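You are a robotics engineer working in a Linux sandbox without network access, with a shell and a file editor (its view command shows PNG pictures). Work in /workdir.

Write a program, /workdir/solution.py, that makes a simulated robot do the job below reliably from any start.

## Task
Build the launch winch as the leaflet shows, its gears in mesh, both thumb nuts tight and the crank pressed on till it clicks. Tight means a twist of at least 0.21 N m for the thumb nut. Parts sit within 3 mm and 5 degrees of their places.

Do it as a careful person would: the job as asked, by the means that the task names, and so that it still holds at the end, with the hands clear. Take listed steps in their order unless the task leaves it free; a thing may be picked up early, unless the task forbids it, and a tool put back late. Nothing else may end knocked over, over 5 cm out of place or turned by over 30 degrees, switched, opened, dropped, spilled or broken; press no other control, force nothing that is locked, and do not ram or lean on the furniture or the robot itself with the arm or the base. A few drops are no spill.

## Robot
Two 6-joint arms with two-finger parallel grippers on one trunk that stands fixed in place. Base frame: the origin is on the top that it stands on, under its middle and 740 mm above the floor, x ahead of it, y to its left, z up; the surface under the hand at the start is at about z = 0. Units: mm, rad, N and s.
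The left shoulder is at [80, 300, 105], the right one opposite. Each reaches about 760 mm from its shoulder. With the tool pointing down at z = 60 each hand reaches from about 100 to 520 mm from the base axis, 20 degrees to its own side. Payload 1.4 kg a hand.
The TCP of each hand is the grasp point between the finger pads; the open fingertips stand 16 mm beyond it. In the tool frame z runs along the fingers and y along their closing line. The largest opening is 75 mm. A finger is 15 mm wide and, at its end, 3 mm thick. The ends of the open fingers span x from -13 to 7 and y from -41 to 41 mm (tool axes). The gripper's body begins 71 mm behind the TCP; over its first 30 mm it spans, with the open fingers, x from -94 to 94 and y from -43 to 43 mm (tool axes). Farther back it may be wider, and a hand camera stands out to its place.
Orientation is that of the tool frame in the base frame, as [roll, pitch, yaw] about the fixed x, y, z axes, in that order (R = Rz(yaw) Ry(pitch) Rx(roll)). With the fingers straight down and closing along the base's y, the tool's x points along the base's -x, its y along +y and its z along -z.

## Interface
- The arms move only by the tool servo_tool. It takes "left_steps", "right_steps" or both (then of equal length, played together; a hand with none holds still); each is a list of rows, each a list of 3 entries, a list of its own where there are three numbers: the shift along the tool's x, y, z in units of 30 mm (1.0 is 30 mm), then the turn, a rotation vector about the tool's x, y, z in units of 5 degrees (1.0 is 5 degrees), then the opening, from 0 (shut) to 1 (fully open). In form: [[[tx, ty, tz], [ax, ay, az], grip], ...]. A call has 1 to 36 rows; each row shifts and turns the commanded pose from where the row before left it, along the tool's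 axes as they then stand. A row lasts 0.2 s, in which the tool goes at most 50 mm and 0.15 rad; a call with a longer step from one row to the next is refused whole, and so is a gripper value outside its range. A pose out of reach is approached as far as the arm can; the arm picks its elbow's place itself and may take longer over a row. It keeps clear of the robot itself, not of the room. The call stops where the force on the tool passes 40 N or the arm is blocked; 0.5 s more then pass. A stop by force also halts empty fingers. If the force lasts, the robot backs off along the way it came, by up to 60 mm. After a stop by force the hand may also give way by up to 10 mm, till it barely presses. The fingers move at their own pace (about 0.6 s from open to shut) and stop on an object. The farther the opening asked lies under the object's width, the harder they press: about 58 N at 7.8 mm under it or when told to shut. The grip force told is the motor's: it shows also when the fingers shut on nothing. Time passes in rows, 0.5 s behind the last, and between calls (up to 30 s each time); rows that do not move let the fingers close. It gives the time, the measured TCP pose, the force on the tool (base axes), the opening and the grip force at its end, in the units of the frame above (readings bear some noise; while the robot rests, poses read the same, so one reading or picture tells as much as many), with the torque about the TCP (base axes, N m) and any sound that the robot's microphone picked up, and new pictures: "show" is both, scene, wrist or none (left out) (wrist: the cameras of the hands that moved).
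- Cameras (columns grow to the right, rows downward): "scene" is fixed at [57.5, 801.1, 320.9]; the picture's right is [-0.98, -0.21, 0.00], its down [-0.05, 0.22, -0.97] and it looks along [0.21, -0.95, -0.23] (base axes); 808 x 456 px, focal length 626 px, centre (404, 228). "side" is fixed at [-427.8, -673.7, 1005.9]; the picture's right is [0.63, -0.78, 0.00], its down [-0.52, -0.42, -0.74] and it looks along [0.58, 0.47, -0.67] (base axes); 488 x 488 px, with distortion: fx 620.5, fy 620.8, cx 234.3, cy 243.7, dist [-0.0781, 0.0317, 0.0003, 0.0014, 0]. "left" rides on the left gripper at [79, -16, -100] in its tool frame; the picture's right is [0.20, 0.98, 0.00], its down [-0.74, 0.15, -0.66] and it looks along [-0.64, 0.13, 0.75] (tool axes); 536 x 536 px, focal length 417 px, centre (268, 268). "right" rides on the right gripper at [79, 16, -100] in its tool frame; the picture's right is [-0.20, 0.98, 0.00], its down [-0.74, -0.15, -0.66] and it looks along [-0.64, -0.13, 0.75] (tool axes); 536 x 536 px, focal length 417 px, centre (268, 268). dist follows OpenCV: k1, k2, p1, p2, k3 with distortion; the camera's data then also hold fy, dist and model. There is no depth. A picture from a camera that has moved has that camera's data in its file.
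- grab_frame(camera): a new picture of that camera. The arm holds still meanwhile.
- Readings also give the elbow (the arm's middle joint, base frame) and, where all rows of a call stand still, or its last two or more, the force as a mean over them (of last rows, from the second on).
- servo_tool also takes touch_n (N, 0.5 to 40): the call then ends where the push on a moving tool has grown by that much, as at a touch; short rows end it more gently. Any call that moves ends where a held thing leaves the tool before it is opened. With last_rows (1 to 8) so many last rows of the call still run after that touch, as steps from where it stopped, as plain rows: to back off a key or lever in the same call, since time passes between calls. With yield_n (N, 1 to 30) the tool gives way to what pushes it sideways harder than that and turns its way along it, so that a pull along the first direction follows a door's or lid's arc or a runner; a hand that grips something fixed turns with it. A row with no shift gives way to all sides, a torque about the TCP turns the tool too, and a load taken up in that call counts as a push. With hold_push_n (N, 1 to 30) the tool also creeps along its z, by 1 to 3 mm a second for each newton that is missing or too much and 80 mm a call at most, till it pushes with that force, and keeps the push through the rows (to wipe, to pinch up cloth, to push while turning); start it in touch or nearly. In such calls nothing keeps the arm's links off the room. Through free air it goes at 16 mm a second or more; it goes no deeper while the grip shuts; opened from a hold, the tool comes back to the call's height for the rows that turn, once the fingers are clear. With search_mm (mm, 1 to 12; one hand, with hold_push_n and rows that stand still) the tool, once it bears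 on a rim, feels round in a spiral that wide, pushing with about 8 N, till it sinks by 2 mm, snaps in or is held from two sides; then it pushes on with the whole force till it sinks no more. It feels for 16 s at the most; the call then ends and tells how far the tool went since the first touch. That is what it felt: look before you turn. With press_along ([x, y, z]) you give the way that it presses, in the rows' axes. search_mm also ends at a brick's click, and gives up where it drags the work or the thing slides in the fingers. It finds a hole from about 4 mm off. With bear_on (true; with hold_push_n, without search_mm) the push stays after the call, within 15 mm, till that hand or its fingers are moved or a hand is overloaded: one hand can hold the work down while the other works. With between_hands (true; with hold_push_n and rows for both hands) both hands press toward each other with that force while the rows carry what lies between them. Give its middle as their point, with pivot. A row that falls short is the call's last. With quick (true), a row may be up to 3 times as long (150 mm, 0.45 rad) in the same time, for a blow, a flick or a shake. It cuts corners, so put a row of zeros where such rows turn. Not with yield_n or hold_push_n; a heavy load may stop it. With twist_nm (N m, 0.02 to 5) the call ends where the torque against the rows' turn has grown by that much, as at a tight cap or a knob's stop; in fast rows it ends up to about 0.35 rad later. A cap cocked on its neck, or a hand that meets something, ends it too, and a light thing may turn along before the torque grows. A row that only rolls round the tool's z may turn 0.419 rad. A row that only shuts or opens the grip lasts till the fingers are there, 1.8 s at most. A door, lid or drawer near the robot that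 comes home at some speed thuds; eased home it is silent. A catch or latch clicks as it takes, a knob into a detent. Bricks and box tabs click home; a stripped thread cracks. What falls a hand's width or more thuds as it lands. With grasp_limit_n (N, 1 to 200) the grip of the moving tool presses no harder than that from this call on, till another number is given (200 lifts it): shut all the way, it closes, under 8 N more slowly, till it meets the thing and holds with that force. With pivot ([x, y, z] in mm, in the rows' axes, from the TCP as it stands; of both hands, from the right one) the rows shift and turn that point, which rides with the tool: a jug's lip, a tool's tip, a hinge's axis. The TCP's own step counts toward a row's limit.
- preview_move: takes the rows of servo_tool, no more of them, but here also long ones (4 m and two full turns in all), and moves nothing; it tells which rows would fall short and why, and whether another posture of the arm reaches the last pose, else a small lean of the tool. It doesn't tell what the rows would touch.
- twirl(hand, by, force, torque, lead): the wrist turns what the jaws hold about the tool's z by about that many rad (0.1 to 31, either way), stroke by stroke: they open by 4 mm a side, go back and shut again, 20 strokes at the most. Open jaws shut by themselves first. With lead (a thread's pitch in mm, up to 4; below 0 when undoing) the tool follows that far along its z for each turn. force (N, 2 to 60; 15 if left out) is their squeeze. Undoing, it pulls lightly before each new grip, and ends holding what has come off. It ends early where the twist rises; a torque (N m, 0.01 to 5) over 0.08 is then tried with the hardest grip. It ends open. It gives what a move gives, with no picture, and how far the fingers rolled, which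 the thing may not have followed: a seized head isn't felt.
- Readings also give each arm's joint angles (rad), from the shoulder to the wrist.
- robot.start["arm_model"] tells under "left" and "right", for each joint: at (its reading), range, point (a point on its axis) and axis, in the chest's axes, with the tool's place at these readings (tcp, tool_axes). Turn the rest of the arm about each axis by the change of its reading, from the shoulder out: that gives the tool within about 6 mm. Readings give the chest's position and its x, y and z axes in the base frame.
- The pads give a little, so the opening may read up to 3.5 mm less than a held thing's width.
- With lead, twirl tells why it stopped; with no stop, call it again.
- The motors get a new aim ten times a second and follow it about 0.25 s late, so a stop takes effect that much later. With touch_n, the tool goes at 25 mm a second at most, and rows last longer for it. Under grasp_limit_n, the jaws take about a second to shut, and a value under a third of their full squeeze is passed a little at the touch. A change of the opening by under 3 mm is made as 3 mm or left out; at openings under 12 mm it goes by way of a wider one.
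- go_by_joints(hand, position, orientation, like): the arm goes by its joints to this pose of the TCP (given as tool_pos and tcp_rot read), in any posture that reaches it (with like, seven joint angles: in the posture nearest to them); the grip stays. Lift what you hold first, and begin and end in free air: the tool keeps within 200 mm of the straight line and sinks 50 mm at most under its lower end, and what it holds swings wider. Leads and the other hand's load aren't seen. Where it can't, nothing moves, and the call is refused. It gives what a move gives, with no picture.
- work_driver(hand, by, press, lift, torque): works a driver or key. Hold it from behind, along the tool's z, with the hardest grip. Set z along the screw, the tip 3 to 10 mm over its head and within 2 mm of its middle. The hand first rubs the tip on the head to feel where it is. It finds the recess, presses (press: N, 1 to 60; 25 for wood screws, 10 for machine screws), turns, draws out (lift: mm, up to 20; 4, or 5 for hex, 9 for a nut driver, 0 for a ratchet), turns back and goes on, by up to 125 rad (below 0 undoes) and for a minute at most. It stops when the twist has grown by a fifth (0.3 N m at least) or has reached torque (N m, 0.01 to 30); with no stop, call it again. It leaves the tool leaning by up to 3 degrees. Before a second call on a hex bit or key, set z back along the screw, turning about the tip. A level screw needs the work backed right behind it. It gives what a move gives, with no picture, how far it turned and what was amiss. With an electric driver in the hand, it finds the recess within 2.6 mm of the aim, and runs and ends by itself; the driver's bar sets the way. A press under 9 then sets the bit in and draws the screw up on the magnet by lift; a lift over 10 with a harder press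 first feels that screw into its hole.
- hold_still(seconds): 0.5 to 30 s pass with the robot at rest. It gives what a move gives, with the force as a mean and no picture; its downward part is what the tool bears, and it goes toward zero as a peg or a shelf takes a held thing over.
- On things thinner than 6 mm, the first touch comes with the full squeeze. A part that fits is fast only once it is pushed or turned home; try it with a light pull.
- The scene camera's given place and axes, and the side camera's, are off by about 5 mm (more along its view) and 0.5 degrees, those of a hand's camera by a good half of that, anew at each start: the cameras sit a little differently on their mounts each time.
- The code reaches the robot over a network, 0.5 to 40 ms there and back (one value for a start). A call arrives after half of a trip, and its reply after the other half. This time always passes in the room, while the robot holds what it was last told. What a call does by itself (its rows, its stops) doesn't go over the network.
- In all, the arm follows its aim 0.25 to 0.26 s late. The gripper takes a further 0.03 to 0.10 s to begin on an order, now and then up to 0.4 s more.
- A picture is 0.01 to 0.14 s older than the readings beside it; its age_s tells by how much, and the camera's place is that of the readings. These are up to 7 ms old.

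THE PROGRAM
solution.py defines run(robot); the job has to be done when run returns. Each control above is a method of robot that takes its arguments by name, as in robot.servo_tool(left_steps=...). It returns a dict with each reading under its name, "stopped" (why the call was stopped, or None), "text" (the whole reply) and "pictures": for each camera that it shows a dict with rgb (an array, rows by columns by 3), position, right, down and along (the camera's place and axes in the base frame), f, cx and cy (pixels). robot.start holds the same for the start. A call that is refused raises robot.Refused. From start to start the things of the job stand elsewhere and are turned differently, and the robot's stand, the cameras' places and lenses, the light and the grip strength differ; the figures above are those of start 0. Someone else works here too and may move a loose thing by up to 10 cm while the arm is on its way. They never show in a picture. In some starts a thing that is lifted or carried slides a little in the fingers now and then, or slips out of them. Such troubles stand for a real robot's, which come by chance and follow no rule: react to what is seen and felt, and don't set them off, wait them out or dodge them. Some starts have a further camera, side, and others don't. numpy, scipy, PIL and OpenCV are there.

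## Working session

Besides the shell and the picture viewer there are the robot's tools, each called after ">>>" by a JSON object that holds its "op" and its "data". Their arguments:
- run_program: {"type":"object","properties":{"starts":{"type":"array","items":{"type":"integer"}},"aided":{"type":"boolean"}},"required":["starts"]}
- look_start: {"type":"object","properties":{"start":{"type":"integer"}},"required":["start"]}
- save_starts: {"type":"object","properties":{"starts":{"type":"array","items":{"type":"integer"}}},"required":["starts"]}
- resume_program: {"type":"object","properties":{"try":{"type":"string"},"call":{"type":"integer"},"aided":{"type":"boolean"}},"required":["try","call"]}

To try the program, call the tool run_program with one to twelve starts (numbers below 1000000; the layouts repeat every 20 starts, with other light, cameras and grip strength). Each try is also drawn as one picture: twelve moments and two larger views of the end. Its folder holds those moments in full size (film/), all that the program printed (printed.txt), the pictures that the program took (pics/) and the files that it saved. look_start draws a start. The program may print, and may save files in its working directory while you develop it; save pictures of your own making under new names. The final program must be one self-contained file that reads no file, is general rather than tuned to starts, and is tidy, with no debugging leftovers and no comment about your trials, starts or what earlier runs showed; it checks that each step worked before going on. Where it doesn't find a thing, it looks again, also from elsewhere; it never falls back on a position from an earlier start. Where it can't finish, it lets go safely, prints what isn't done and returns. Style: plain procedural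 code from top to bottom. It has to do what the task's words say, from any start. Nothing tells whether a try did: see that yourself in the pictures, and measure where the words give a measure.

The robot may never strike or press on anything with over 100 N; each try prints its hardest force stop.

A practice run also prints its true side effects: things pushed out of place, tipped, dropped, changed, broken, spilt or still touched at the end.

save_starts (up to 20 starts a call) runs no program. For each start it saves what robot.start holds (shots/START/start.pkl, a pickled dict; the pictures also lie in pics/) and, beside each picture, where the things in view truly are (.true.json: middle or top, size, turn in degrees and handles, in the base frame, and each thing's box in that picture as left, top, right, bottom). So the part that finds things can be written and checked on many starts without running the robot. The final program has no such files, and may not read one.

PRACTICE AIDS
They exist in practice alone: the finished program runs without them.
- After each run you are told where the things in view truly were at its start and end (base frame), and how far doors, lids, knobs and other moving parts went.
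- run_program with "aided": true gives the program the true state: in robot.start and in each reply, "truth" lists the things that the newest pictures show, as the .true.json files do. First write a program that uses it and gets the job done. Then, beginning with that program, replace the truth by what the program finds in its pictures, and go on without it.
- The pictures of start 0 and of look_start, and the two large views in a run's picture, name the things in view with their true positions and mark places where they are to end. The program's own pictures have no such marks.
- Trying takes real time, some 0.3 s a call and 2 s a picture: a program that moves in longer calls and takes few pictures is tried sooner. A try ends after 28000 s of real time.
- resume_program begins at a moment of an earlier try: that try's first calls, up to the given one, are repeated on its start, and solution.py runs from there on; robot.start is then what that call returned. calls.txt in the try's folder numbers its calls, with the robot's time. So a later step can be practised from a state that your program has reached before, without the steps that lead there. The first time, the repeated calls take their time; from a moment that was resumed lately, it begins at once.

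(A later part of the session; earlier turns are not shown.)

```bash
cd /workdir && cat src/a_base.py src/b_shapes.py src/c_arm.py
```

```text
"""Builds the launch winch with two soft arms, guided by the hand cameras.

The arms' readings are some degrees off, so every picture of the board also
corrects a model of the arm. Parts are found by colour and outline, measured
again in the fingers, and fitted with a light push. Units: mm, rad, N.
"""
from types import SimpleNamespace

import cv2
import numpy as np
from scipy.spatial import ConvexHull
from scipy.spatial.transform import Rotation

HANDS = ('right', 'left')
SIDE = {'right': -1.0, 'left': 1.0}
X, Y, Z = np.eye(3)
DOWN = np.diag([-1.0, 1.0, -1.0, 1.0])
DEG = np.pi / 180

world = SimpleNamespace()


class Trouble(Exception):
    """A step did not work."""


# ---------------------------------------------------------------- poses

def pose(position=(0, 0, 0), turn=(0, 0, 0)):
    """A 4 x 4 pose from a position and a rotation vector."""
    T = np.eye(4)
    T[:3, :3] = cv2.Rodrigues(np.array(turn, float))[0]
    T[:3, 3] = position
    return T


def spin(axis, angle):
    return pose(turn=np.asarray(axis) * angle)


def inverse(T):
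    return np.linalg.inv(T)


def carry(T, points):
    return np.asarray(points, float) @ T[:3, :3].T + T[:3, 3]


def turn_of(T):
    return Rotation.from_matrix(T[:3, :3]).as_rotvec()


def offset(A, B):
    """The shift and turn that lead from pose A to pose B, in A's axes."""
    D = inverse(A) @ B
    return np.r_[D[:3, 3], turn_of(D)]


def nudged(T, step):
    return T @ pose(step[:3], step[3:])


def shifted(T, shift):
    return pose(shift) @ T


def turned_about(T, point, turn):
    return pose(point, turn) @ pose(-np.asarray(point)) @ T


def between(A, B, share):
    return nudged(A, offset(A, B) * share)


def unit(v):
    return v / (np.linalg.norm(v, axis=-1, keepdims=True) + 1e-12)


def angle_between(a, b):
    return np.arccos(np.clip(unit(a) @ unit(b), -1, 1))


def aligned(T, axis):
    """T turned about its origin, the shortest way, till its z is that axis."""
    return turned_about(T, T[:3, 3], unit(np.cross(T[:3, 2], axis)) * angle_between(T[:3, 2], axis))


def wrapped(angle, period=2 * np.pi):
    return (angle + period / 2) % period - period / 2


def heading(v):
    return np.arctan2(v[1], v[0])


def tool_turn(yaw, lean):
    """Fingers down, the camera looking toward yaw, the tips leaning ahead."""
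    return spin(Z, yaw) @ spin(Y, -lean) @ DOWN


# ---------------------------------------------------------------- the kit

def prism(radius, low, high, at=(0, 0), half=(0, 0), teeth=0, rims='tb', step=2.0):
    """An upright cylinder, gear or rounded slab; rims tells which of its edges show."""
    return SimpleNamespace(radius=radius, low=low, high=high, at=np.array(at, float),
                           half=np.array(half, float), teeth=teeth, rims=rims, step=step)


def ring(radius, height, at=(0, 0), half=(0, 0), step=2.0):
    """A line on a surface, such as a hole's rim."""
    return prism(radius, height, height, at, half, rims='t', step=step)


BOARD_TOP, PLATE_TOP, POST_TOP, STUD_TOP = 8.6, 26.6, 72.6, 92.6
BOARD_MIDDLE, BOARD_HALF = np.array([35.0, 0.0]), np.array([150.0, 320.0])
HOLES, HOLE_DEPTH = (57.0, 17.0, -23.0, -63.0), 14.0
POSTS = (105.0, -105.0)
RACK, RACK_TOP = [(-60.0, y) for y in (178.0, 214.0, 250.0, 286.0)], 21.5
BRIDGE_REST = (123.0, 0.0, 18.6)
PEG = (130.0, 200.0)
KNOB = 23.5
TOOTH_DEPTH, TOOTH_TIP, TOOTH_ROOT = 4.05, 0.093, 0.334
FIRST_TOOTH = {12: 0.0, 28: np.pi / 28}
WHEEL, SMALL_WHEEL = prism(30, 0.8, 7.6, teeth=28), prism(14.1, 7.6, 17.2, teeth=12, rims='t')

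SHAPES = {
    'mat': [prism(1, 0, BOARD_TOP - 0.3, BOARD_MIDDLE, BOARD_HALF - 1, rims=''),
            ring(0.1, BOARD_TOP, BOARD_MIDDLE, BOARD_HALF - 4.1, step=8)],
    'frame': [prism(8.3, BOARD_TOP, PLATE_TOP - 0.3, half=(27.7, 111.7), rims='t', step=5),
              *[ring(radius, PLATE_TOP + 0.3, (0, HOLES[0])) for radius in (8.7, 12.2)],
              *[ring(radius, PLATE_TOP + 0.3, (0, HOLES[3])) for radius in (10.0, 12.9)],
              *[ring(4.8, PLATE_TOP - 0.7, (0, y), step=3) for y in HOLES],
              *[prism(8, PLATE_TOP, POST_TOP, (0, y), rims='t', step=3) for y in POSTS],
              *[prism(3.9, POST_TOP, STUD_TOP - 1, (0, y), rims='') for y in POSTS],
              prism(3, BOARD_TOP, RACK_TOP - 0.2, (-60, 232), (11, 67), rims='t', step=5),
              *[ring(5.7, RACK_TOP - 0.3, at, step=3) for at in RACK],
              *[prism(0.5, BOARD_TOP, BRIDGE_REST[2], (123, y), (19.5, 4.5), rims='') for y in (85, -85)],
              prism(4.4, BOARD_TOP, 17, PEG, rims='t')],
    'axle': [prism(5, 1.7, 68.3), ring(3.5, 70), ring(3.5, 0)],
    'pinion': [prism(5, 1.7, 15, rims='b'), ring(3.5, 0), prism(14.1, 15.2, 22.6, teeth=12),
               prism(7.9, 22.6, 59.2, rims='t'), prism(5, 59.2, 82.5, rims='t'), ring(3.5, 84)],
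    'short spacer': [prism(9, 0.4, 8.6), ring(5.4, 8.8), ring(5.4, 0.2)],
    'tall spacer': [prism(9, 0.4, 17.6), ring(5.4, 17.8), ring(5.4, 0.2)],
    'blue gear': [WHEEL, SMALL_WHEEL, prism(8, 17.2, 44.5, rims='t'), ring(5.05, 44.6)],
    'green gear': [WHEEL, SMALL_WHEEL, prism(8, 17.2, 35.5, rims='t'), ring(5.05, 35.6)],
    'drum': [WHEEL, prism(15.1, 7.6, 24.7, rims='b'), prism(19.1, 24.7, 26.5), ring(5.05, 26.7)],
    'bridge': [prism(13.1, 0.5, 6.5, half=(0, 105), rims='b', step=4), ring(13.1, 7.6, half=(0, 105), step=4),
               *[ring(5.2, 6.5, (0, y), step=3) for y in HOLES], *[ring(4.1, 6.5, (0, y), step=3) for y in POSTS],
               *[ring(radius, 8.1, (0, y), step=3) for radius in (7.8, 11.0) for y in HOLES[::3]]],
    'nut': [prism(7.6, 0.3, 5.2, rims='b'), prism(13.5, 5.2, 13.6), ring(4, 13.7)],
    'crank': [prism(10.5, 0.3, 17.7), ring(5.3, 0.1), prism(0.5, 12.4, 17.6, (19.2, 0), (9.8, 5.1)),
              prism(6.4, 21.5, 35.5, (KNOB, 0), rims=''), prism(4.4, 17.6, 39, (KNOB, 0), rims='t', step=2.5)],
}


def tooth_radius(p, angle):
    """A gear's radius at this angle."""
    from_tooth = np.abs(wrapped((angle - FIRST_TOOTH[p.teeth]) * p.teeth)) / (2 * np.pi)
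    return p.radius - TOOTH_DEPTH * np.clip((from_tooth - TOOTH_TIP) / (TOOTH_ROOT - TOOTH_TIP), 0, 1)


def side_distance(p, xy, toothed=False):
    """How far these points lie outside a prism's outline."""
    x, y = xy[..., 0] - p.at[0], xy[..., 1] - p.at[1]
    radius = tooth_radius(p, np.arctan2(y, x)) if toothed and p.teeth else p.radius
    dx, dy = np.abs(x) - p.half[0], np.abs(y) - p.half[1]
    return np.hypot(np.maximum(dx, 0), np.maximum(dy, 0)) + np.minimum(np.maximum(dx, dy), 0) - radius


def solids(kind):
    return [p for p in SHAPES[kind] if p.high > p.low]


def distance_to(kind, T, points):
    """How far these points lie outside a thing."""
    local = carry(inverse(T), points)
    nearest = np.full(local.shape[:-1], np.inf)
    for p in solids(kind):
        side = side_distance(p, local)
        end = np.maximum(p.low - local[..., 2], local[..., 2] - p.high)
        outside = np.hypot(np.maximum(side, 0), np.maximum(end, 0))
        nearest = np.minimum(nearest, outside + np.minimum(np.maximum(side, end), 0))
    return nearest


def outline(p):
    """A prism's outline as a closed polygon, counter-clockwise."""
    if p.teeth:
        corners = np.arange(p.teeth)[:, None] + np.array([-TOOTH_ROOT, -TOOTH_TIP, TOOTH_TIP, TOOTH_ROOT])
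        angle = FIRST_TOOTH[p.teeth] + corners.ravel() * 2 * np.pi / p.teeth
        return p.at + tooth_radius(p, angle)[:, None] * np.c_[np.cos(angle), np.sin(angle)]
    angle = (np.arange(64) + 0.5) * np.pi / 32
    way = np.c_[np.cos(angle), np.sin(angle)]
    return p.at + p.radius * way + np.sign(way) * p.half


def rim_samples(p):
    """Points along a prism's outline and the outline's direction there."""
    corners = outline(p)
    sides = np.roll(corners, -1, 0) - corners
    if p.teeth:
        flank = np.tile([0, 0, 2, 2], p.teeth) + 4 * np.repeat(np.arange(p.teeth), 4)
        share = np.tile([0.3, 0.75, 0.25, 0.7], p.teeth)
        return corners[flank] + share[:, None] * sides[flank], unit(sides[flank])
    ends = np.cumsum(np.linalg.norm(sides, axis=1))
    count = max(10, int(ends[-1] / p.step))
    way = (np.arange(count) + 0.5) * ends[-1] / count
    index = np.searchsorted(ends, way)
    along = unit(sides[index])
    return corners[index] + sides[index] - along * (ends[index] - way)[:, None], along


def at_height(xy, height):
    return np.c_[xy, np.full(len(xy), float(height))]


def edges_of(kind, T, eye):
    """Points on a thing's rims and flanks as seen from the eye, with their directions, in its own axes."""
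    eye = carry(inverse(T), eye)
    points, ways = [], []
    for p in SHAPES[kind]:
        xy, along = rim_samples(p)
        for rim, height in (('t', p.high), ('b', p.low)):
            if rim in p.rims:
                points.append(at_height(xy, height))
                ways.append(at_height(along, 0))
        reach = np.linalg.norm(eye[:2] - p.at)
        if p.high - p.low > 3 and not p.teeth and not p.half.any() and reach > 2 * p.radius:
            heights = np.arange(p.low + 1, p.high - 0.9, p.step)
            for angle in heading(eye[:2] - p.at) + np.array([1, -1]) * np.arccos(p.radius / reach):
                spot = p.at + p.radius * np.array([np.cos(angle), np.sin(angle)])
                points.append(np.c_[np.tile(spot, (len(heights), 1)), heights])
                ways.append(np.tile(Z, (len(heights), 1)))
    return np.vstack(points), np.vstack(ways)


def hidden_by(kind, T, eye, points, margin):
    """Which points the thing hides from the eye, were it thicker by the margin."""
    back = inverse(T)
    start = carry(back, points)
    ray = carry(back, eye) - start
    rise = np.where(np.abs(ray[:, 2]) < 1e-6, 1e-6, ray[:, 2])
    clear = (0.8 + 3 * max(margin, 0)) / np.linalg.norm(ray, axis=1)
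    hidden = np.zeros(len(start), bool)
    for p in solids(kind):
        a, b = (p.low + 0.1 - start[:, 2]) / rise, (p.high - 0.1 - start[:, 2]) / rise
        first, last = np.maximum(np.minimum(a, b), clear), np.minimum(np.maximum(a, b), 1)
        closest = ((p.at - start[:, :2]) * ray[:, :2]).sum(1) / ((ray[:, :2] ** 2).sum(1) + 1e-9)
        shares = np.c_[np.linspace(first, last, 5).T, np.clip(closest, first, last)]
        depth = side_distance(p, start[:, None, :2] + shares[..., None] * ray[:, None, :2], True).min(1)
        hidden |= (first < last) & (depth < margin)
    return hidden


# A finger's corners in tool axes, y counted from its gripping face.
FINGER = {name: np.array(corner) for name, corner in dict(
    tip_near=(6.4, 0, 14.7), tip_far=(-5.0, 0.1, 15.0), tip_back=(6.0, 2.8, 14.8), knuckle=(5.9, 7.5, -12.0),
    back=(6.2, 22.3, -48.0), pad_far=(-17.6, 0.1, 1.1), flank_far=(-52.6, 2.5, -37.5), root_near=(7.0, 3.3, -66.0),
    root_back=(6.5, 26.0, -66.0), root_far=(-78.0, 4.0, -66.0), root_far_back=(-78.0, 22.0, -66.0)).items()}
FINGER_PIECES = (('tip_near', 'tip_far', 'tip_back', 'knuckle', 'pad_far', 'flank_far', 'root_near'),
                 ('knuckle', 'back', 'flank_far', 'root_near', 'root_back', 'root_far', 'root_far_back'))
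RAIL, SLIDER = np.array([4.8, 0, -72.9]), np.array([11.2, 0, -66.7])


def finger_corners(names, side, opening):
    return (np.array([FINGER[name] for name in names]) + [0, opening / 2, 0]) * [1, side, 1]


# ---------------------------------------------------------------- the arms

JOINTS = [0, 1, 3, 4, 5, 6]
SAG = np.array([0, -0.5, 0.2, -1.5, -3.0, 0]) * DEG
ARM_DOUBT = np.r_[np.array([0.7, 1.0, 1.0, 2.0, 2.0, 2.5]) * DEG, np.array([0.01, 0.8, 0.8, 1.2, 1.5, 0.3]) * DEG,
                  [0.3, 0.3, 0.8], np.full(3, 0.2 * DEG), [1.5, 1.0, 1.0]]
JOINT_NOISE = np.array([0.06, 0.05, 0.05, 0.07, 0.1, 0.12]) * DEG
ARM_STATES = len(ARM_DOUBT)


def read_tool(hand, reply=None):
    reply = reply or world.reply
    return pose(reply[hand + '_tool_pos'], Rotation.from_euler('xyz', reply[hand + '_tcp_rot']).as_rotvec())


def axes_pose(axes, position):
    return pose(position, Rotation.from_matrix(np.array(axes).T).as_rotvec())


def make_arm(start, hand):
    """The arm's chain, from the model that the robot gives."""
    model = start['arm_model'][hand]
    chest = axes_pose(start['chest axes'], start['chest position'])
    arm = SimpleNamespace(hand=hand, at=np.array(model['at'])[JOINTS], limits=np.array(model['range'])[JOINTS],
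                          points=carry(chest, np.array(model['point'])[JOINTS]),
                          axes=unit(np.array(model['axis'])[JOINTS] @ chest[:3, :3].T),
                          tool=chest @ axes_pose(model['tool_axes'], model['tcp']), held=None, grip=1.0,
                          parked=False, grey=None, slip=np.eye(4))
    arm.screws = [np.vstack([np.c_[np.cross(np.eye(3), axis), np.cross(point, axis)], np.zeros(4)])
                  for point, axis in zip(arm.points, arm.axes)]
    base, shoulder, elbow, wrist, cross, roll = arm.points
    centre = cross + arm.axes[4] * ((roll - cross) @ arm.axes[4])
    arm.centre = carry(inverse(arm.tool), centre)
    arm.shoulder = np.array([np.linalg.norm((shoulder - base)[:2]), shoulder[2]])
    arm.lengths = np.linalg.norm([elbow - shoulder, wrist - elbow, centre - wrist], axis=1)
    arm.signs = np.sign(np.sum(arm.axes * [Z, Y, Y, Y, X, Z], axis=1))
    arm.zero = arm.at - arm.signs * link_angles(arm, arm.tool[None])[0]
    picture = start['pictures'][hand]
    camera = axes_pose([picture['right'], picture['down'], picture['along']], picture['position'])
    arm.mount = inverse(read_tool(hand, start)) @ camera
    arm.states = slice(HANDS.index(hand) * ARM_STATES, (HANDS.index(hand) + 1) * ARM_STATES)
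    return arm


def link_angles(arm, tools):
    """The angles between the links for these tool poses; nan where they are out of reach."""
    centre = tools[:, :3, :3] @ arm.centre + tools[:, :3, 3] - arm.points[0] * [1, 1, 0]
    swing = np.arctan2(centre[:, 1], centre[:, 0])
    R = Rotation.from_rotvec(-swing[:, None] * Z).as_matrix() @ tools[:, :3, :3] @ DOWN[:3, :3]
    pitch, tip = np.arctan2(R[:, 0, 2], R[:, 2, 2]), -np.arcsin(np.clip(R[:, 1, 2], -1, 1))
    roll = np.arctan2(R[:, 1, 0], R[:, 1, 1])
    upper, fore, hand = arm.lengths
    out = np.hypot(centre[:, 0], centre[:, 1]) + hand * np.sin(pitch) - arm.shoulder[0]
    up = centre[:, 2] + hand * np.cos(pitch) - arm.shoulder[1]
    cosine = (out ** 2 + up ** 2 - upper ** 2 - fore ** 2) / (2 * upper * fore)
    bend = np.arccos(np.where(np.abs(cosine) < 1, cosine, np.nan))
    lift = np.arctan2(out, up) - np.arctan2(fore * np.sin(bend), upper + fore * np.cos(bend))
    return np.c_[swing, lift, bend, pitch - lift - bend, tip, roll]


def joints_for(arm, tools):
    return arm.zero + arm.signs * link_angles(arm, np.reshape(tools, (-1, 4, 4)))


def chain(arm, joints):
    """The tool's pose, and each joint's point and axis, for one or many sets of joint angles."""
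    T, points, axes = np.eye(4), [], []
    for i, (point, axis) in enumerate(zip(arm.points, arm.axes)):
        angle = (joints[..., i] - arm.at[i])[..., None, None]
        T = T @ (np.eye(4) + np.sin(angle) * arm.screws[i] + (1 - np.cos(angle)) * arm.screws[i] @ arm.screws[i])
        points.append(T[..., :3, :3] @ point + T[..., :3, 3])
        axes.append(T[..., :3, :3] @ axis)
    return T @ arm.tool, np.stack(points, -2), np.stack(axes, -2)


def joint_errors(arm, joints, state):
    """By how much the joints truly differ from their readings: offsets, and sag under the hand's weight."""
    T, points, axes = chain(arm, joints)
    levers = np.cross(axes, (T @ [-30, 0, -130, 1])[..., None, :3] - points)[..., 2] / 300
    return state[:6] + (SAG + state[6:12]) * levers


def true_tool(arm, joints, state=None):
    state = world.state[arm.states] if state is None else state
    return shifted(chain(arm, joints + joint_errors(arm, joints, state))[0], state[18:21])


def readings_for(arm, tools):
    """What the joints read when the tool truly has these poses; nan where they are out of reach."""
    state = world.state[arm.states]
    joints = joints_for(arm, shifted(tools, -state[18:21]))
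    return joints - joint_errors(arm, joints - state[:6], state)


def leeway(arm, joints):
    """How far the nearest joint is from the end of its range."""
    return np.nan_to_num(np.minimum(joints - arm.limits[:, 0], arm.limits[:, 1] - joints), nan=-1).min(-1)


def joints_now(arm):
    return joints_for(arm, read_tool(arm.hand))[0]


def tool_now(arm):
    """The tool's true pose: the model's, and what the last picture showed it to be off by."""
    return arm.slip @ true_tool(arm, joints_now(arm))


def camera_mount(arm, state=None):
    state = world.state[arm.states] if state is None else state
    return nudged(arm.mount, state[12:18])


def board_pose(state=None):
    x, y, z, yaw = (world.state if state is None else state)[-4:]
    return pose((x, y, z), Z * yaw)
```

```bash
cd /workdir && cat src/d_vision.py src/e_room.py
```

```text
# ---------------------------------------------------------------- pictures

def project(view, camera, points):
    local = carry(inverse(camera), points)
    return local[..., :2] / np.maximum(local[..., 2:], 1.0) * view.focal + view.centre


def ray_through(view, pixel):
    return view.camera[:3, :3] @ np.r_[(np.asarray(pixel) - view.centre) / view.focal, 1.0]


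def on_level(view, pixel, height):
    """Where a pixel's ray meets a level plane."""
    ray, eye = ray_through(view, pixel), view.camera[:3, 3]
    return eye + ray * (height - eye[2]) / min(ray[2], -1e-3)


def fill(mask, pixels, value=1):
    cv2.fillPoly(mask, [np.round(np.clip(pixels, -4000, 4000) * 8).astype(np.int32)], value, shift=3)


def hull(pixels):
    return cv2.convexHull(np.float32(pixels))[:, 0]


def hand_mask(view, arm, opening):
    """Where the hand itself is in its camera's picture."""
    mask = np.zeros(view.size, np.uint8)
    mount = camera_mount(arm)
    for side in (1, -1):
        for names in FINGER_PIECES:
            fill(mask, hull(project(view, mount, finger_corners(names, side, opening))))
    body = [SLIDER + (x, y, z) for x in (0, 15) for y in (-60, 60) for z in (0, -28)]
    fill(mask, hull(project(view, mount, body)))
    return cv2.dilate(mask, np.ones((7, 7), np.uint8)) > 0


def finger_depths(arm, opening):
    """For each pixel of the hand's camera, how far off the fingers are."""
    lens, back = arm.lens, inverse(camera_mount(arm))
    rays = np.dstack([(np.dstack(np.indices(lens.size)[::-1]) - lens.centre) / lens.focal, np.ones(lens.size)])
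    depths = np.full(lens.size, 1000.0)
    for side in (1, -1):
        for names in FINGER_PIECES:
            planes = ConvexHull(carry(back, finger_corners(names, side, opening))).equations
            rates = rays @ planes[:, :3].T + 1e-12
            enter, leave = np.where(rates < 0, -planes[:, 3] / rates, 0).max(2), np.where(rates > 0, -planes[:, 3] / rates, 1000).min(2)
            depths = np.where(enter < leave, np.minimum(enter, depths), depths)
    return cv2.erode(depths, np.ones((5, 5)))


def make_view(arm, picture):
    """A picture, readied for measuring, with the camera's pose as the arm's model has it."""
    rgb = np.float32(picture['rgb'])
    world.pictures += 1
    view = SimpleNamespace(arm=arm, number=world.pictures, size=rgb.shape[:2], focal=picture['f'], joints=joints_now(arm),
                           centre=np.array([picture['cx'], picture['cy']]) - 0.5,
                           opening=world.reply[arm.hand + '_grip_width'], rgb=cv2.GaussianBlur(rgb, (0, 0), 0.8),
                           tones=cv2.GaussianBlur(np.sqrt(rgb + 4), (0, 0), 0.6))
    place_view(view)
    return view


def place_view(view):
    view.camera = true_tool(view.arm, view.joints) @ camera_mount(view.arm)
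    view.mask = hand_mask(view, view.arm, view.opening)


def sample(image, pixels):
    return cv2.remap(image, np.float32(pixels), None, cv2.INTER_LINEAR, borderMode=cv2.BORDER_REPLICATE)


def in_sight(view, pixels):
    spots = np.clip(np.round(pixels), 0, np.array(view.size[::-1]) - 1).astype(int)
    return (np.abs(pixels - view.centre) < view.centre - 4).all(-1) & ~view.mask[spots[..., 1], spots[..., 0]]


def before_hand(view, camera, points):
    """Which points are in the picture and not hidden by the hand; a held part may lie in front of the fingers."""
    pixels = project(view, camera, points)
    if not view.arm.held:
        return in_sight(view, pixels)
    spots = np.clip(np.round(pixels), 0, np.array(view.size[::-1]) - 1).astype(int)
    fingers = view.arm.held.fingers[spots[..., 1], spots[..., 0]]
    return in_sight(view, pixels) | (carry(inverse(camera), points)[..., 2] < np.where(fingers < 1000, fingers - 1, 150))


def pixels_and_normals(view, camera, points, ways):
    pixels = project(view, camera, points)
    along = unit(project(view, camera, points + 0.1 * ways) - pixels)
    return pixels, along[:, ::-1] * [-1, 1]


def nearest_edges(view, pixels, normals, reach):
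    """For each pixel, how far along its normal the likeliest edge lies, and how strong it is."""
    steps = np.arange(-reach - 1, reach + 1.01, 0.5)
    line = pixels[:, None] + steps[None, :, None] * normals[:, None]
    along = (normals[:, ::-1] * [1, -1])[:, None]
    profile = sum(sample(view.tones, line + k * along) for k in (-1, 0, 1)) / 3
    rise = profile[:, 2:] - profile[:, :-2]
    slope = np.linalg.norm(rise, axis=2) if rise.ndim == 3 else np.maximum(rise, 0)
    steps = steps[2:-2]
    peaks = (slope[:, 1:-1] >= slope[:, :-2]) & (slope[:, 1:-1] > slope[:, 2:])
    merit = slope[:, 1:-1] * peaks * np.exp(-0.8 * (steps / reach) ** 2)
    best, rows = merit.argmax(1), np.arange(len(pixels))
    before, top, after = (slope[rows, best + k] for k in range(3))
    fine = np.clip(0.25 * (before - after) / np.minimum(before - 2 * top + after, -1e-6), -0.3, 0.3)
    return steps[best] + fine, top * peaks.any(1)


def edge_score(view, pixels, normals, shifts):
    """How well edges show at these pixels, for each shift of them all."""
    spots = pixels[None] + shifts[:, None]
    step = np.linalg.norm(sample(view.tones, spots + normals) - sample(view.tones, spots - normals), axis=2)
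    return np.minimum(step, 1.5).mean(1)


def grid(reach, step):
    steps = np.arange(-reach, reach + 1e-6, step)
    return np.stack(np.meshgrid(steps, steps), -1).reshape(-1, 2)


def best_shift(view, T, points, ways, reach, step):
    """Swings a pose round the camera to where its edges show best; gives the score and the pose, in camera axes."""
    pixels, normals = pixels_and_normals(view, inverse(T), points, ways)
    shifts = grid(reach, step)
    scores = edge_score(view, pixels, normals, shifts)
    before, after = (np.r_[(pixels.mean(0) + shift - view.centre) / view.focal, 1] for shift in (0, shifts[scores.argmax()]))
    return scores.max(), pose(turn=np.cross(unit(before), unit(after))) @ T


def rarity(normals):
    """Weights that let the few edges across a long thing count as much as the many along it."""
    return ((normals @ np.linalg.inv(normals.T @ normals + 3 * np.eye(2))) * normals).sum(1)


def fit_edges(sights, start, doubt, reaches, centre=None):
    """Moves a pose till the edges that ride on it lie on the pictures' edges.

    sights(T) lists (view, camera, points, directions), the last two in T's axes. doubt is the
    covariance of the pose round its centre. Gives the pose, its covariance and the share of edges found.
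    """
    centre = start if centre is None else centre
    T, belief, found = start, np.linalg.inv(doubt), 0.0
    information = belief
    for reach in reaches:
        seen = [sight for sight in sights(T) if len(sight[2])]
        if not seen:
            return T, doubt, 0.0
        slopes, gaps, strengths, sides = [], [], [], []
        for view, camera, points, ways in seen:
            pixels, normals = pixels_and_normals(view, inverse(T) @ camera, points, ways)
            gap, strength = nearest_edges(view, pixels, normals, reach)
            moved = [project(view, inverse(nudged(T, step)) @ camera, points) for step in np.eye(6) * 1e-4]
            slopes.append((((np.array(moved) - pixels) * normals).sum(2) / 1e-4).T)
            gaps.append(gap)
            strengths.append(strength)
            sides.append(normals)
        slopes, gaps, strengths = np.vstack(slopes), np.concatenate(gaps), np.concatenate(strengths)
        trust = np.clip((strengths - 0.15) / 0.7, 0, 1) / max(1.0, reach / 3) ** 2
        step, home = np.zeros(6), offset(T, centre)
        for scale in (reach, reach / 2, reach / 3, reach / 4):
            weights = trust / (1 + ((gaps - slopes @ step) / max(scale, 0.5)) ** 2) ** 2
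            information = belief + slopes.T @ (slopes * weights[:, None])
            step = np.linalg.solve(information, slopes.T @ (weights * gaps) + belief @ home)
        T = nudged(T, step)
        found = np.average((np.abs(gaps - slopes @ step) < 1.0) & (strengths > 0.25), weights=rarity(np.vstack(sides)))
    return T, np.linalg.inv(information), found


def things_in(view, but=None):
    """Kind and pose of all that is known to be about."""
    things = [('frame', board_pose())] if world.board_found else []
    things += [(part.kind, part.pose) for part in world.parts if part is not but]
    held = view.arm.held
    if held and held is not but:
        things.append((held.kind, view.camera @ inverse(camera_mount(view.arm)) @ held.pose))
    return things


def visible_edges(view, camera, kind, T, others):
    """Those edges of a thing that the camera should see, in the thing's axes."""
    eye = camera[:3, 3]
    points, ways = edges_of(kind, T, eye)
    keep = before_hand(view, camera, carry(T, points))
    points, ways = points[keep], ways[keep]
    for other, at, margin in [(kind, T, -0.15)] + [(other, at, 0.7) for other, at in others]:
        if len(points):
            keep = ~hidden_by(other, at, eye, carry(T, points), margin)
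            points, ways = points[keep], ways[keep]
    return points, ways


def calibrate_mount(arm, views):
    """Finds how the camera sits on the hand, from the outline of the open fingers."""
    def gripper_edges(view):
        inward = -SIDE[arm.hand]
        lines = [(RAIL + inward * 9 * Y, RAIL + inward * 30 * Y, 10), (SLIDER - inward * 12 * Y, SLIDER - inward * 2 * Y, 6)]
        for side in (1, -1):
            for a, b, count in (('tip_back', 'knuckle', 14), ('knuckle', 'back', 14), ('tip_near', 'tip_far', 6),
                                ('tip_far', 'pad_far', 10), ('pad_far', 'flank_far', 14), ('tip_near', 'tip_back', 2)):
                lines.append((*finger_corners((a, b), side, view.opening), count))
        points = np.vstack([np.linspace(0.9 * a + 0.1 * b, 0.1 * a + 0.9 * b, count) for a, b, count in lines])
        ways = np.vstack([np.tile(unit(b - a), (count, 1)) for a, b, count in lines])
        keep = (np.abs(project(view, arm.mount, points) - view.centre) < view.centre - 20).all(1)
        return points[keep], ways[keep]

    def sights(T):
        return [(view, np.eye(4), *gripper_edges(view)) for view in views]

    edges = [gripper_edges(view) for view in views]
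    trials = []
    for step in [(x, y, z) for x, y in grid(7, 1) for z in (-8, -4, 0, 4, 8)]:
        mount = arm.mount @ pose(step)
        trials.append((sum(edge_score(view, *pixels_and_normals(view, mount, *edge), np.zeros((1, 2)))[0]
                           for view, edge in zip(views[:2], edges)), step))
    start, centre = inverse(arm.mount @ pose(max(trials)[1])), inverse(arm.mount)
    doubt = np.diag(np.r_[np.full(3, 3.0), np.full(3, 0.25 * DEG)] ** 2)
    T, _, found = fit_edges(sights, start, doubt, (8, 6, 4, 3, 2, 2), centre)
    arm.mount = inverse(T)
    return found


def board_in_camera(view, state, joints):
    arm = view.arm
    return inverse(true_tool(arm, joints, state[arm.states]) @ camera_mount(arm, state[arm.states])) @ board_pose(state)


def register(view, starts=None):
    """Measures the camera's pose against the board and corrects the arm's model with it (a Kalman step)."""
    place_view(view)
    expected = board_in_camera(view, world.state, view.joints)
    by_state = np.zeros((6, len(world.state)))
    for i in [*range(len(world.state))[view.arm.states], -4, -3, -2, -1]:
        state = world.state.copy()
        state[i] += 1e-4
        by_state[:, i] = offset(expected, board_in_camera(view, state, view.joints)) / 1e-4
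    by_joint = np.array([offset(expected, board_in_camera(view, world.state, view.joints + step))
                         for step in np.diag(JOINT_NOISE)]).T
    doubt = by_state @ world.doubt @ by_state.T + by_joint @ by_joint.T + np.diag([0.02] * 3 + [2e-7] * 3)
    board, things = board_pose(), things_in(view)[1:]
    warmth = SimpleNamespace(focal=view.focal, centre=view.centre,
                             tones=12 * np.log(view.tones[..., 0] / view.tones[..., 2]))

    def frame_sights(T):
        return [(view, np.eye(4), *visible_edges(view, board @ inverse(T), 'frame', board, things))]

    def sights(T):
        border = visible_edges(view, board @ inverse(T), 'mat', board, things + [('frame', board)])
        return frame_sights(T) + [(warmth, np.eye(4), *border)]

    if starts:
        starts = [fit_edges(frame_sights, T, doubt, (6, 5, 4, 3), expected)[0] for T in starts]
        reaches = (10, 6, 4, 3, 2, 2)
    else:
        (_, _, points, ways), (_, _, border, _) = sights(expected)
        every = np.vstack([points, border])
        if len(every) < 12:
            return 0.0
        spread = np.array([project(view, inverse(nudged(expected, step)), every) for step in np.linalg.cholesky(doubt).T])
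        spread -= project(view, inverse(expected), every)
        reach = np.clip(3 * np.median(np.sqrt((spread ** 2).sum((0, 2)))), 4, 70)
        starts, reaches = [expected], (reach, max(3, reach / 2), 3, 2, 2)
        if reach > 7 and len(points) > 100:
            starts, reaches = [best_shift(view, expected, points, ways, reach, 2)[1]], (10, 8, 6, 5, 4, 3, 2, 2)
        elif reach > 20:
            return 0.0
    T, left, found = max((fit_edges(sights, T, doubt, reaches, expected) for T in starts), key=lambda fit: fit[2])
    change = offset(expected, T)
    if found < (0.5 if reaches[0] < 10 else 0.7) or change @ np.linalg.solve(doubt, change) > 60:
        return 0.0
    gain = world.doubt @ by_state.T @ np.linalg.inv(doubt)
    world.state = world.state + gain @ change
    world.doubt = world.doubt - gain @ (doubt - left) @ gain.T
    view.camera = board_pose() @ inverse(T)
    for part in world.parts:
        part.pose = board_pose() @ inverse(board) @ part.pose
    return found
# ---------------------------------------------------------------- room to move

FULL_OPENING = 75.0
JOINT_MARGIN = 0.05
SLIDE = 12.0


def carry_all(poses, points):
    return points @ np.swapaxes(poses[:, :3, :3], 1, 2) + poses[:, None, :3, 3]


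def hand_balls(arm, opening):
    """Balls that cover the hand: their centres in tool axes, and their radii."""
    balls = []
    for z in (15, 11, 6, 0, -7, -15, -24, -34, -45, -56, -66):
        far = np.interp(z, (-66, -37.5, 1.1, 15), (-78, -52.6, -17.6, -5))
        faces = np.interp(z, (-66, 1.1), (3.5, 0)), np.interp(z, (-66, -48, -12, 15), (26, 22.3, 7.5, 2.8))
        balls += [(x, side * (opening / 2 + y), z, max(-z / 30, 0))
                  for x in np.linspace(far, 6.4, 3 + (15 - z) // 11) for y in faces for side in (1, -1)]
    balls += [(x, y, -78, 14) for x in np.linspace(-84, 5, 8) for y in np.linspace(-36, 36, 6)]
    balls += [(-44, 0, z, 44) for z in (-125, -165, -205)]
    eye = arm.mount[:3, 3]
    balls += [(*point, 14) for point in np.linspace((0, 0, -140), eye - 30 * arm.mount[:3, 2], 5)]
    balls += [(*(eye - back * arm.mount[:3, 2]), 24) for back in (5, 22)]
    return np.array(balls)


def part_balls(kind, T):
    points = np.vstack([at_height(rim_samples(p)[0][::3], height) for p in solids(kind)
                        for height in np.linspace(p.low, p.high, 2 + int((p.high - p.low) / 12))])
    return np.c_[carry(T, points), np.zeros(len(points))]


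def ground_at(points):
    """The height of the board or the table under these points."""
    if not world.board_found:
        return np.zeros(np.shape(points)[:-1])
    local = carry(inverse(board_pose()), points)
    return (np.abs(local[..., :2] - BOARD_MIDDLE) < BOARD_HALF).all(-1) * BOARD_TOP + board_pose()[2, 3]


def room_from(things, tools, balls):
    """For each tool pose, how near the balls come to these things."""
    points = carry_all(tools, balls[:, :3])
    room = np.full(points.shape[:2], 30.0)
    for kind, T in things:
        near = np.linalg.norm(points - T[:3, 3], axis=2) - balls[:, 3] < (330 if kind == 'frame' else 150)
        near &= points[..., 2] - balls[:, 3] < 150
        room[near] = np.minimum(room[near], distance_to(kind, T, points[near]) - (near * balls[:, 3])[near])
    return room.min(1)


def room_over_ground(tools, balls):
    points = carry_all(tools, balls[:, :3])
    return (points[..., 2] - balls[:, 3] - ground_at(points)).min(1)


def room_in_bounds(tools, balls):
    """How far the balls keep from the leaflet behind the board and from what lies beyond its ends."""
    points, radii = carry_all(tools, balls[:, :3]), balls[:, 3]
    if not world.board_found:
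        return np.minimum(points[..., 2] - 105, world.farthest + 0.5 * points[..., 2] - points[..., 0]).min(1)
    x, y, z = np.moveaxis(carry(inverse(board_pose()), points), -1, 0)
    leaflet = np.max([(198 + 0.6 * z - x) / 1.17, np.abs(y) - 240, z - 285], axis=0)
    cloths = np.maximum(np.minimum(y + 420, 430 - y), z - np.where(y < 0, 105, 65))
    return (np.minimum(leaflet, cloths) - radii).min(1)


def distance_to_link(points, start, end):
    along = (end - start)[:, None]
    share = np.clip(((points - start[:, None]) * along).sum(-1) / (along ** 2).sum(-1), 0, 1)
    return np.linalg.norm(points - start[:, None] - share[..., None] * along, axis=-1)


def room_from_robot(arm, joints, balls):
    """How near the hand comes to its own arm and to the trunk, and the forearm to the table."""
    tools, links, _ = chain(arm, joints)
    balls = np.vstack([balls[balls[:, 3] > 0][::3], balls[-2:], balls[:4]])
    points = carry_all(tools, balls[:, :3])
    foot, zero = links[:, 0] * [1, 1, 0], np.zeros((len(joints), 3))
    room = [distance_to_link(points, links[:, 1], links[:, 2]) - 42,
            distance_to_link(points, foot, foot + 90 * Z) - 45,
            distance_to_link(points, zero, zero + 50 * Z) - 60,
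            distance_to_link(points, zero, zero + (-150, 0, 450)) - 25]
    return np.minimum((np.min(room, axis=0) - balls[:, 3]).min(1), links[:, 3:5, 2].min(1) - 90)


def obstacles(but=None):
    things = [('frame', board_pose())] if world.board_found else []
    return things + [(part.kind, part.pose) for part in world.parts if part is not but]


def free_room(arm, joints, balls):
    """For each of these joint readings, how near the hand and its load come to anything."""
    tools = true_tool(arm, joints)
    return np.min([room_from(obstacles(), tools, balls), room_over_ground(tools, balls),
                   room_in_bounds(tools, balls) + 10, room_from_robot(arm, joints, balls) + 10], axis=0)


def moving_balls(arm):
    """Balls that cover the hand and its load, also were that to slide down somewhat."""
    balls = hand_balls(arm, world.reply[arm.hand + '_grip_width'])
    if not arm.held:
        return balls
    slid = shifted(arm.held.pose, -SLIDE * tool_now(arm)[2, :3])
    return np.vstack([part_balls(arm.held.kind, slid), part_balls(arm.held.kind, arm.held.pose), balls])


def raised(arm, joints, level, radius):
    """The joint readings for the same pose at least this high and this far from the arm's foot, leaning if need be."""
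    T = true_tool(arm, joints)
    out = (T[:3, 3] - arm.points[0]) * [1, 1, 0]
    T = shifted(T, max(level - T[2, 3], 0) * Z + max(radius - np.linalg.norm(out), 0) * unit(out))
    options = readings_for(arm, np.array([turned_about(T, T[:3, 3], np.cross(unit(out), Z) * lean * DEG)
                                          for lean in (0, 4, 8, 14, -8, 20, -16, 28, 36, -28)]))
    fitting = options[leeway(arm, options) > JOINT_MARGIN / 2]
    return fitting[0] if len(fitting) else joints


def fine_path(corners, step):
    legs = [np.linspace(a, b, 2 + int(np.abs(b - a).max() / step))[1:] for a, b in zip(corners, corners[1:])]
    return np.vstack([corners[0], *legs])


def route(arm, goal):
    """Joint readings to pass on the way to the goal: the lowest way that is free."""
    start, balls = joints_now(arm), moving_balls(arm)
    wanted = min(12.0, free_room(arm, np.array([start, goal]), balls).min() - 1.5)
    best = None
    for level, radius in [(0, 0), (70, 0), (100, 0), (130, 0), (160, 0), (160, 240), (195, 260), (230, 300)]:
        corners = [start, raised(arm, start, level, 0), raised(arm, start, level, radius),
                   raised(arm, goal, level, radius), raised(arm, goal, level, 0), goal]
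        room = free_room(arm, fine_path(corners, 0.03), balls).min()
        if best is None or room > best[0]:
            best = room, corners
        if room >= wanted:
            break
    if best[0] < min(wanted, 3):
        raise Trouble('there is no free way')
    return best[1]


# ---------------------------------------------------------------- moving

def row(arm, step=np.zeros(6)):
    return [[float(v) for v in step[:3] / 30], [float(v) for v in step[3:] / (5 * DEG)], float(arm.grip)]


def send(arm, rows, **options):
    """Plays rows; gives the reason if they were stopped."""
    for first in range(0, len(rows), 36):
        world.reply = world.robot.servo_tool(**{arm.hand + '_steps': rows[first:first + 36]}, show='none', **options)
        if world.reply['stopped']:
            return world.reply['stopped']
    return None


def rows_along(arm, poses, pace):
    """Rows that follow these poses, by about pace mm each, starting and ending gently."""
    steps = np.array([offset(a, b) for a, b in zip(poses, poses[1:])])
    effort = np.max([np.linalg.norm(steps[:, :3], axis=1) / pace, np.linalg.norm(steps[:, 3:], axis=1) / 0.13], axis=0)
    marks = np.r_[0, np.cumsum(effort + 1e-9)]
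    shares = np.r_[0.5, np.ones(int(marks[-1])), 0.5] if marks[-1] > 0.5 else np.ones(1)
    rows, at = [], poses[0]
    for mark in np.cumsum(shares) / shares.sum() * marks[-1]:
        i = min(np.searchsorted(marks, mark) - 1, len(steps) - 1)
        then = nudged(poses[i], steps[i] * (mark - marks[i]) / (marks[i + 1] - marks[i]))
        rows.append(row(arm, offset(at, then)))
        at = then
    return rows


def rows_to(arm, tools, pace):
    """Rows that take the tool in straight lines through these true poses."""
    joints = readings_for(arm, inverse(arm.slip) @ np.array(tools))
    if leeway(arm, joints).min() < -0.01:
        raise Trouble('the place is out of reach')
    return rows_along(arm, [read_tool(arm.hand), *chain(arm, joints)[0]], pace)


def miss(arm, tool):
    """How far the tool is from a pose, in mm; a degree counts as 2 mm."""
    gap = offset(tool_now(arm), tool)
    return max(np.linalg.norm(gap[:3]), 2 * np.linalg.norm(gap[3:]) / DEG)


def glide(arm, tool, pace=12.0):
    """A short straight move."""
    stopped = send(arm, rows_to(arm, [tool], pace) + [row(arm)])
    if stopped:
        raise Trouble('the arm was stopped: ' + stopped)


def feel(arm, tool, pace, push):
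    """A slow straight move that ends where it meets this much push; tells whether it did."""
    stopped = send(arm, rows_to(arm, [tool], pace) + [row(arm)], touch_n=push)
    if arm.held and not holding(arm):
        raise Trouble(f'the {arm.held.kind} has left the fingers')
    return bool(stopped)


def rise(arm, by, pace=12.0):
    glide(arm, shifted(tool_now(arm), by * Z), pace)


def holding(arm):
    """Whether the fingers are still as far apart as the part is wide."""
    return -4.5 < world.reply[arm.hand + '_grip_width'] - arm.held.hold.width < 2.5


def travel(arm, tool):
    """Takes the hand to a true pose by a free way, after the other arm has made room."""
    for other in world.arms.values():
        if other is not arm:
            park(other)
    follow(arm, tool)


def follow(arm, tool):
    goal = readings_for(arm, tool)[0]
    if leeway(arm, goal) < 0:
        raise Trouble('the place is out of reach')
    arm.parked, arm.slip = False, np.eye(4)
    for _ in range(2):
        poses = chain(arm, fine_path(route(arm, goal), 0.05))[0]
        stopped = send(arm, rows_along(arm, poses, 28.0 if arm.held else 42.0) + [row(arm)])
        if stopped:
            raise Trouble('the arm was stopped: ' + stopped)
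        if miss(arm, tool) < 15:
            return
    raise Trouble('the arm fell short')


def park(arm):
    """Takes an arm to its own side, out of the other's way."""
    if not arm.parked:
        swing = SIDE[arm.hand] * 50 * DEG
        spot = arm.points[0] * [1, 1, 0] + (250 * np.cos(swing), 250 * np.sin(swing), 185)
        follow(arm, pose(spot) @ tool_turn(swing, 12 * DEG))
        arm.parked = True


def set_opening(arm, opening):
    arm.grip = float(np.clip(opening / FULL_OPENING, 0, 1))
    send(arm, [row(arm)] * 2)
    return world.reply[arm.hand + '_grip_width']


def photograph(arm):
    world.reply = world.robot.servo_tool(**{arm.hand + '_steps': [row(arm)]}, show='wrist')
    return make_view(arm, world.reply['pictures'][arm.hand])
```

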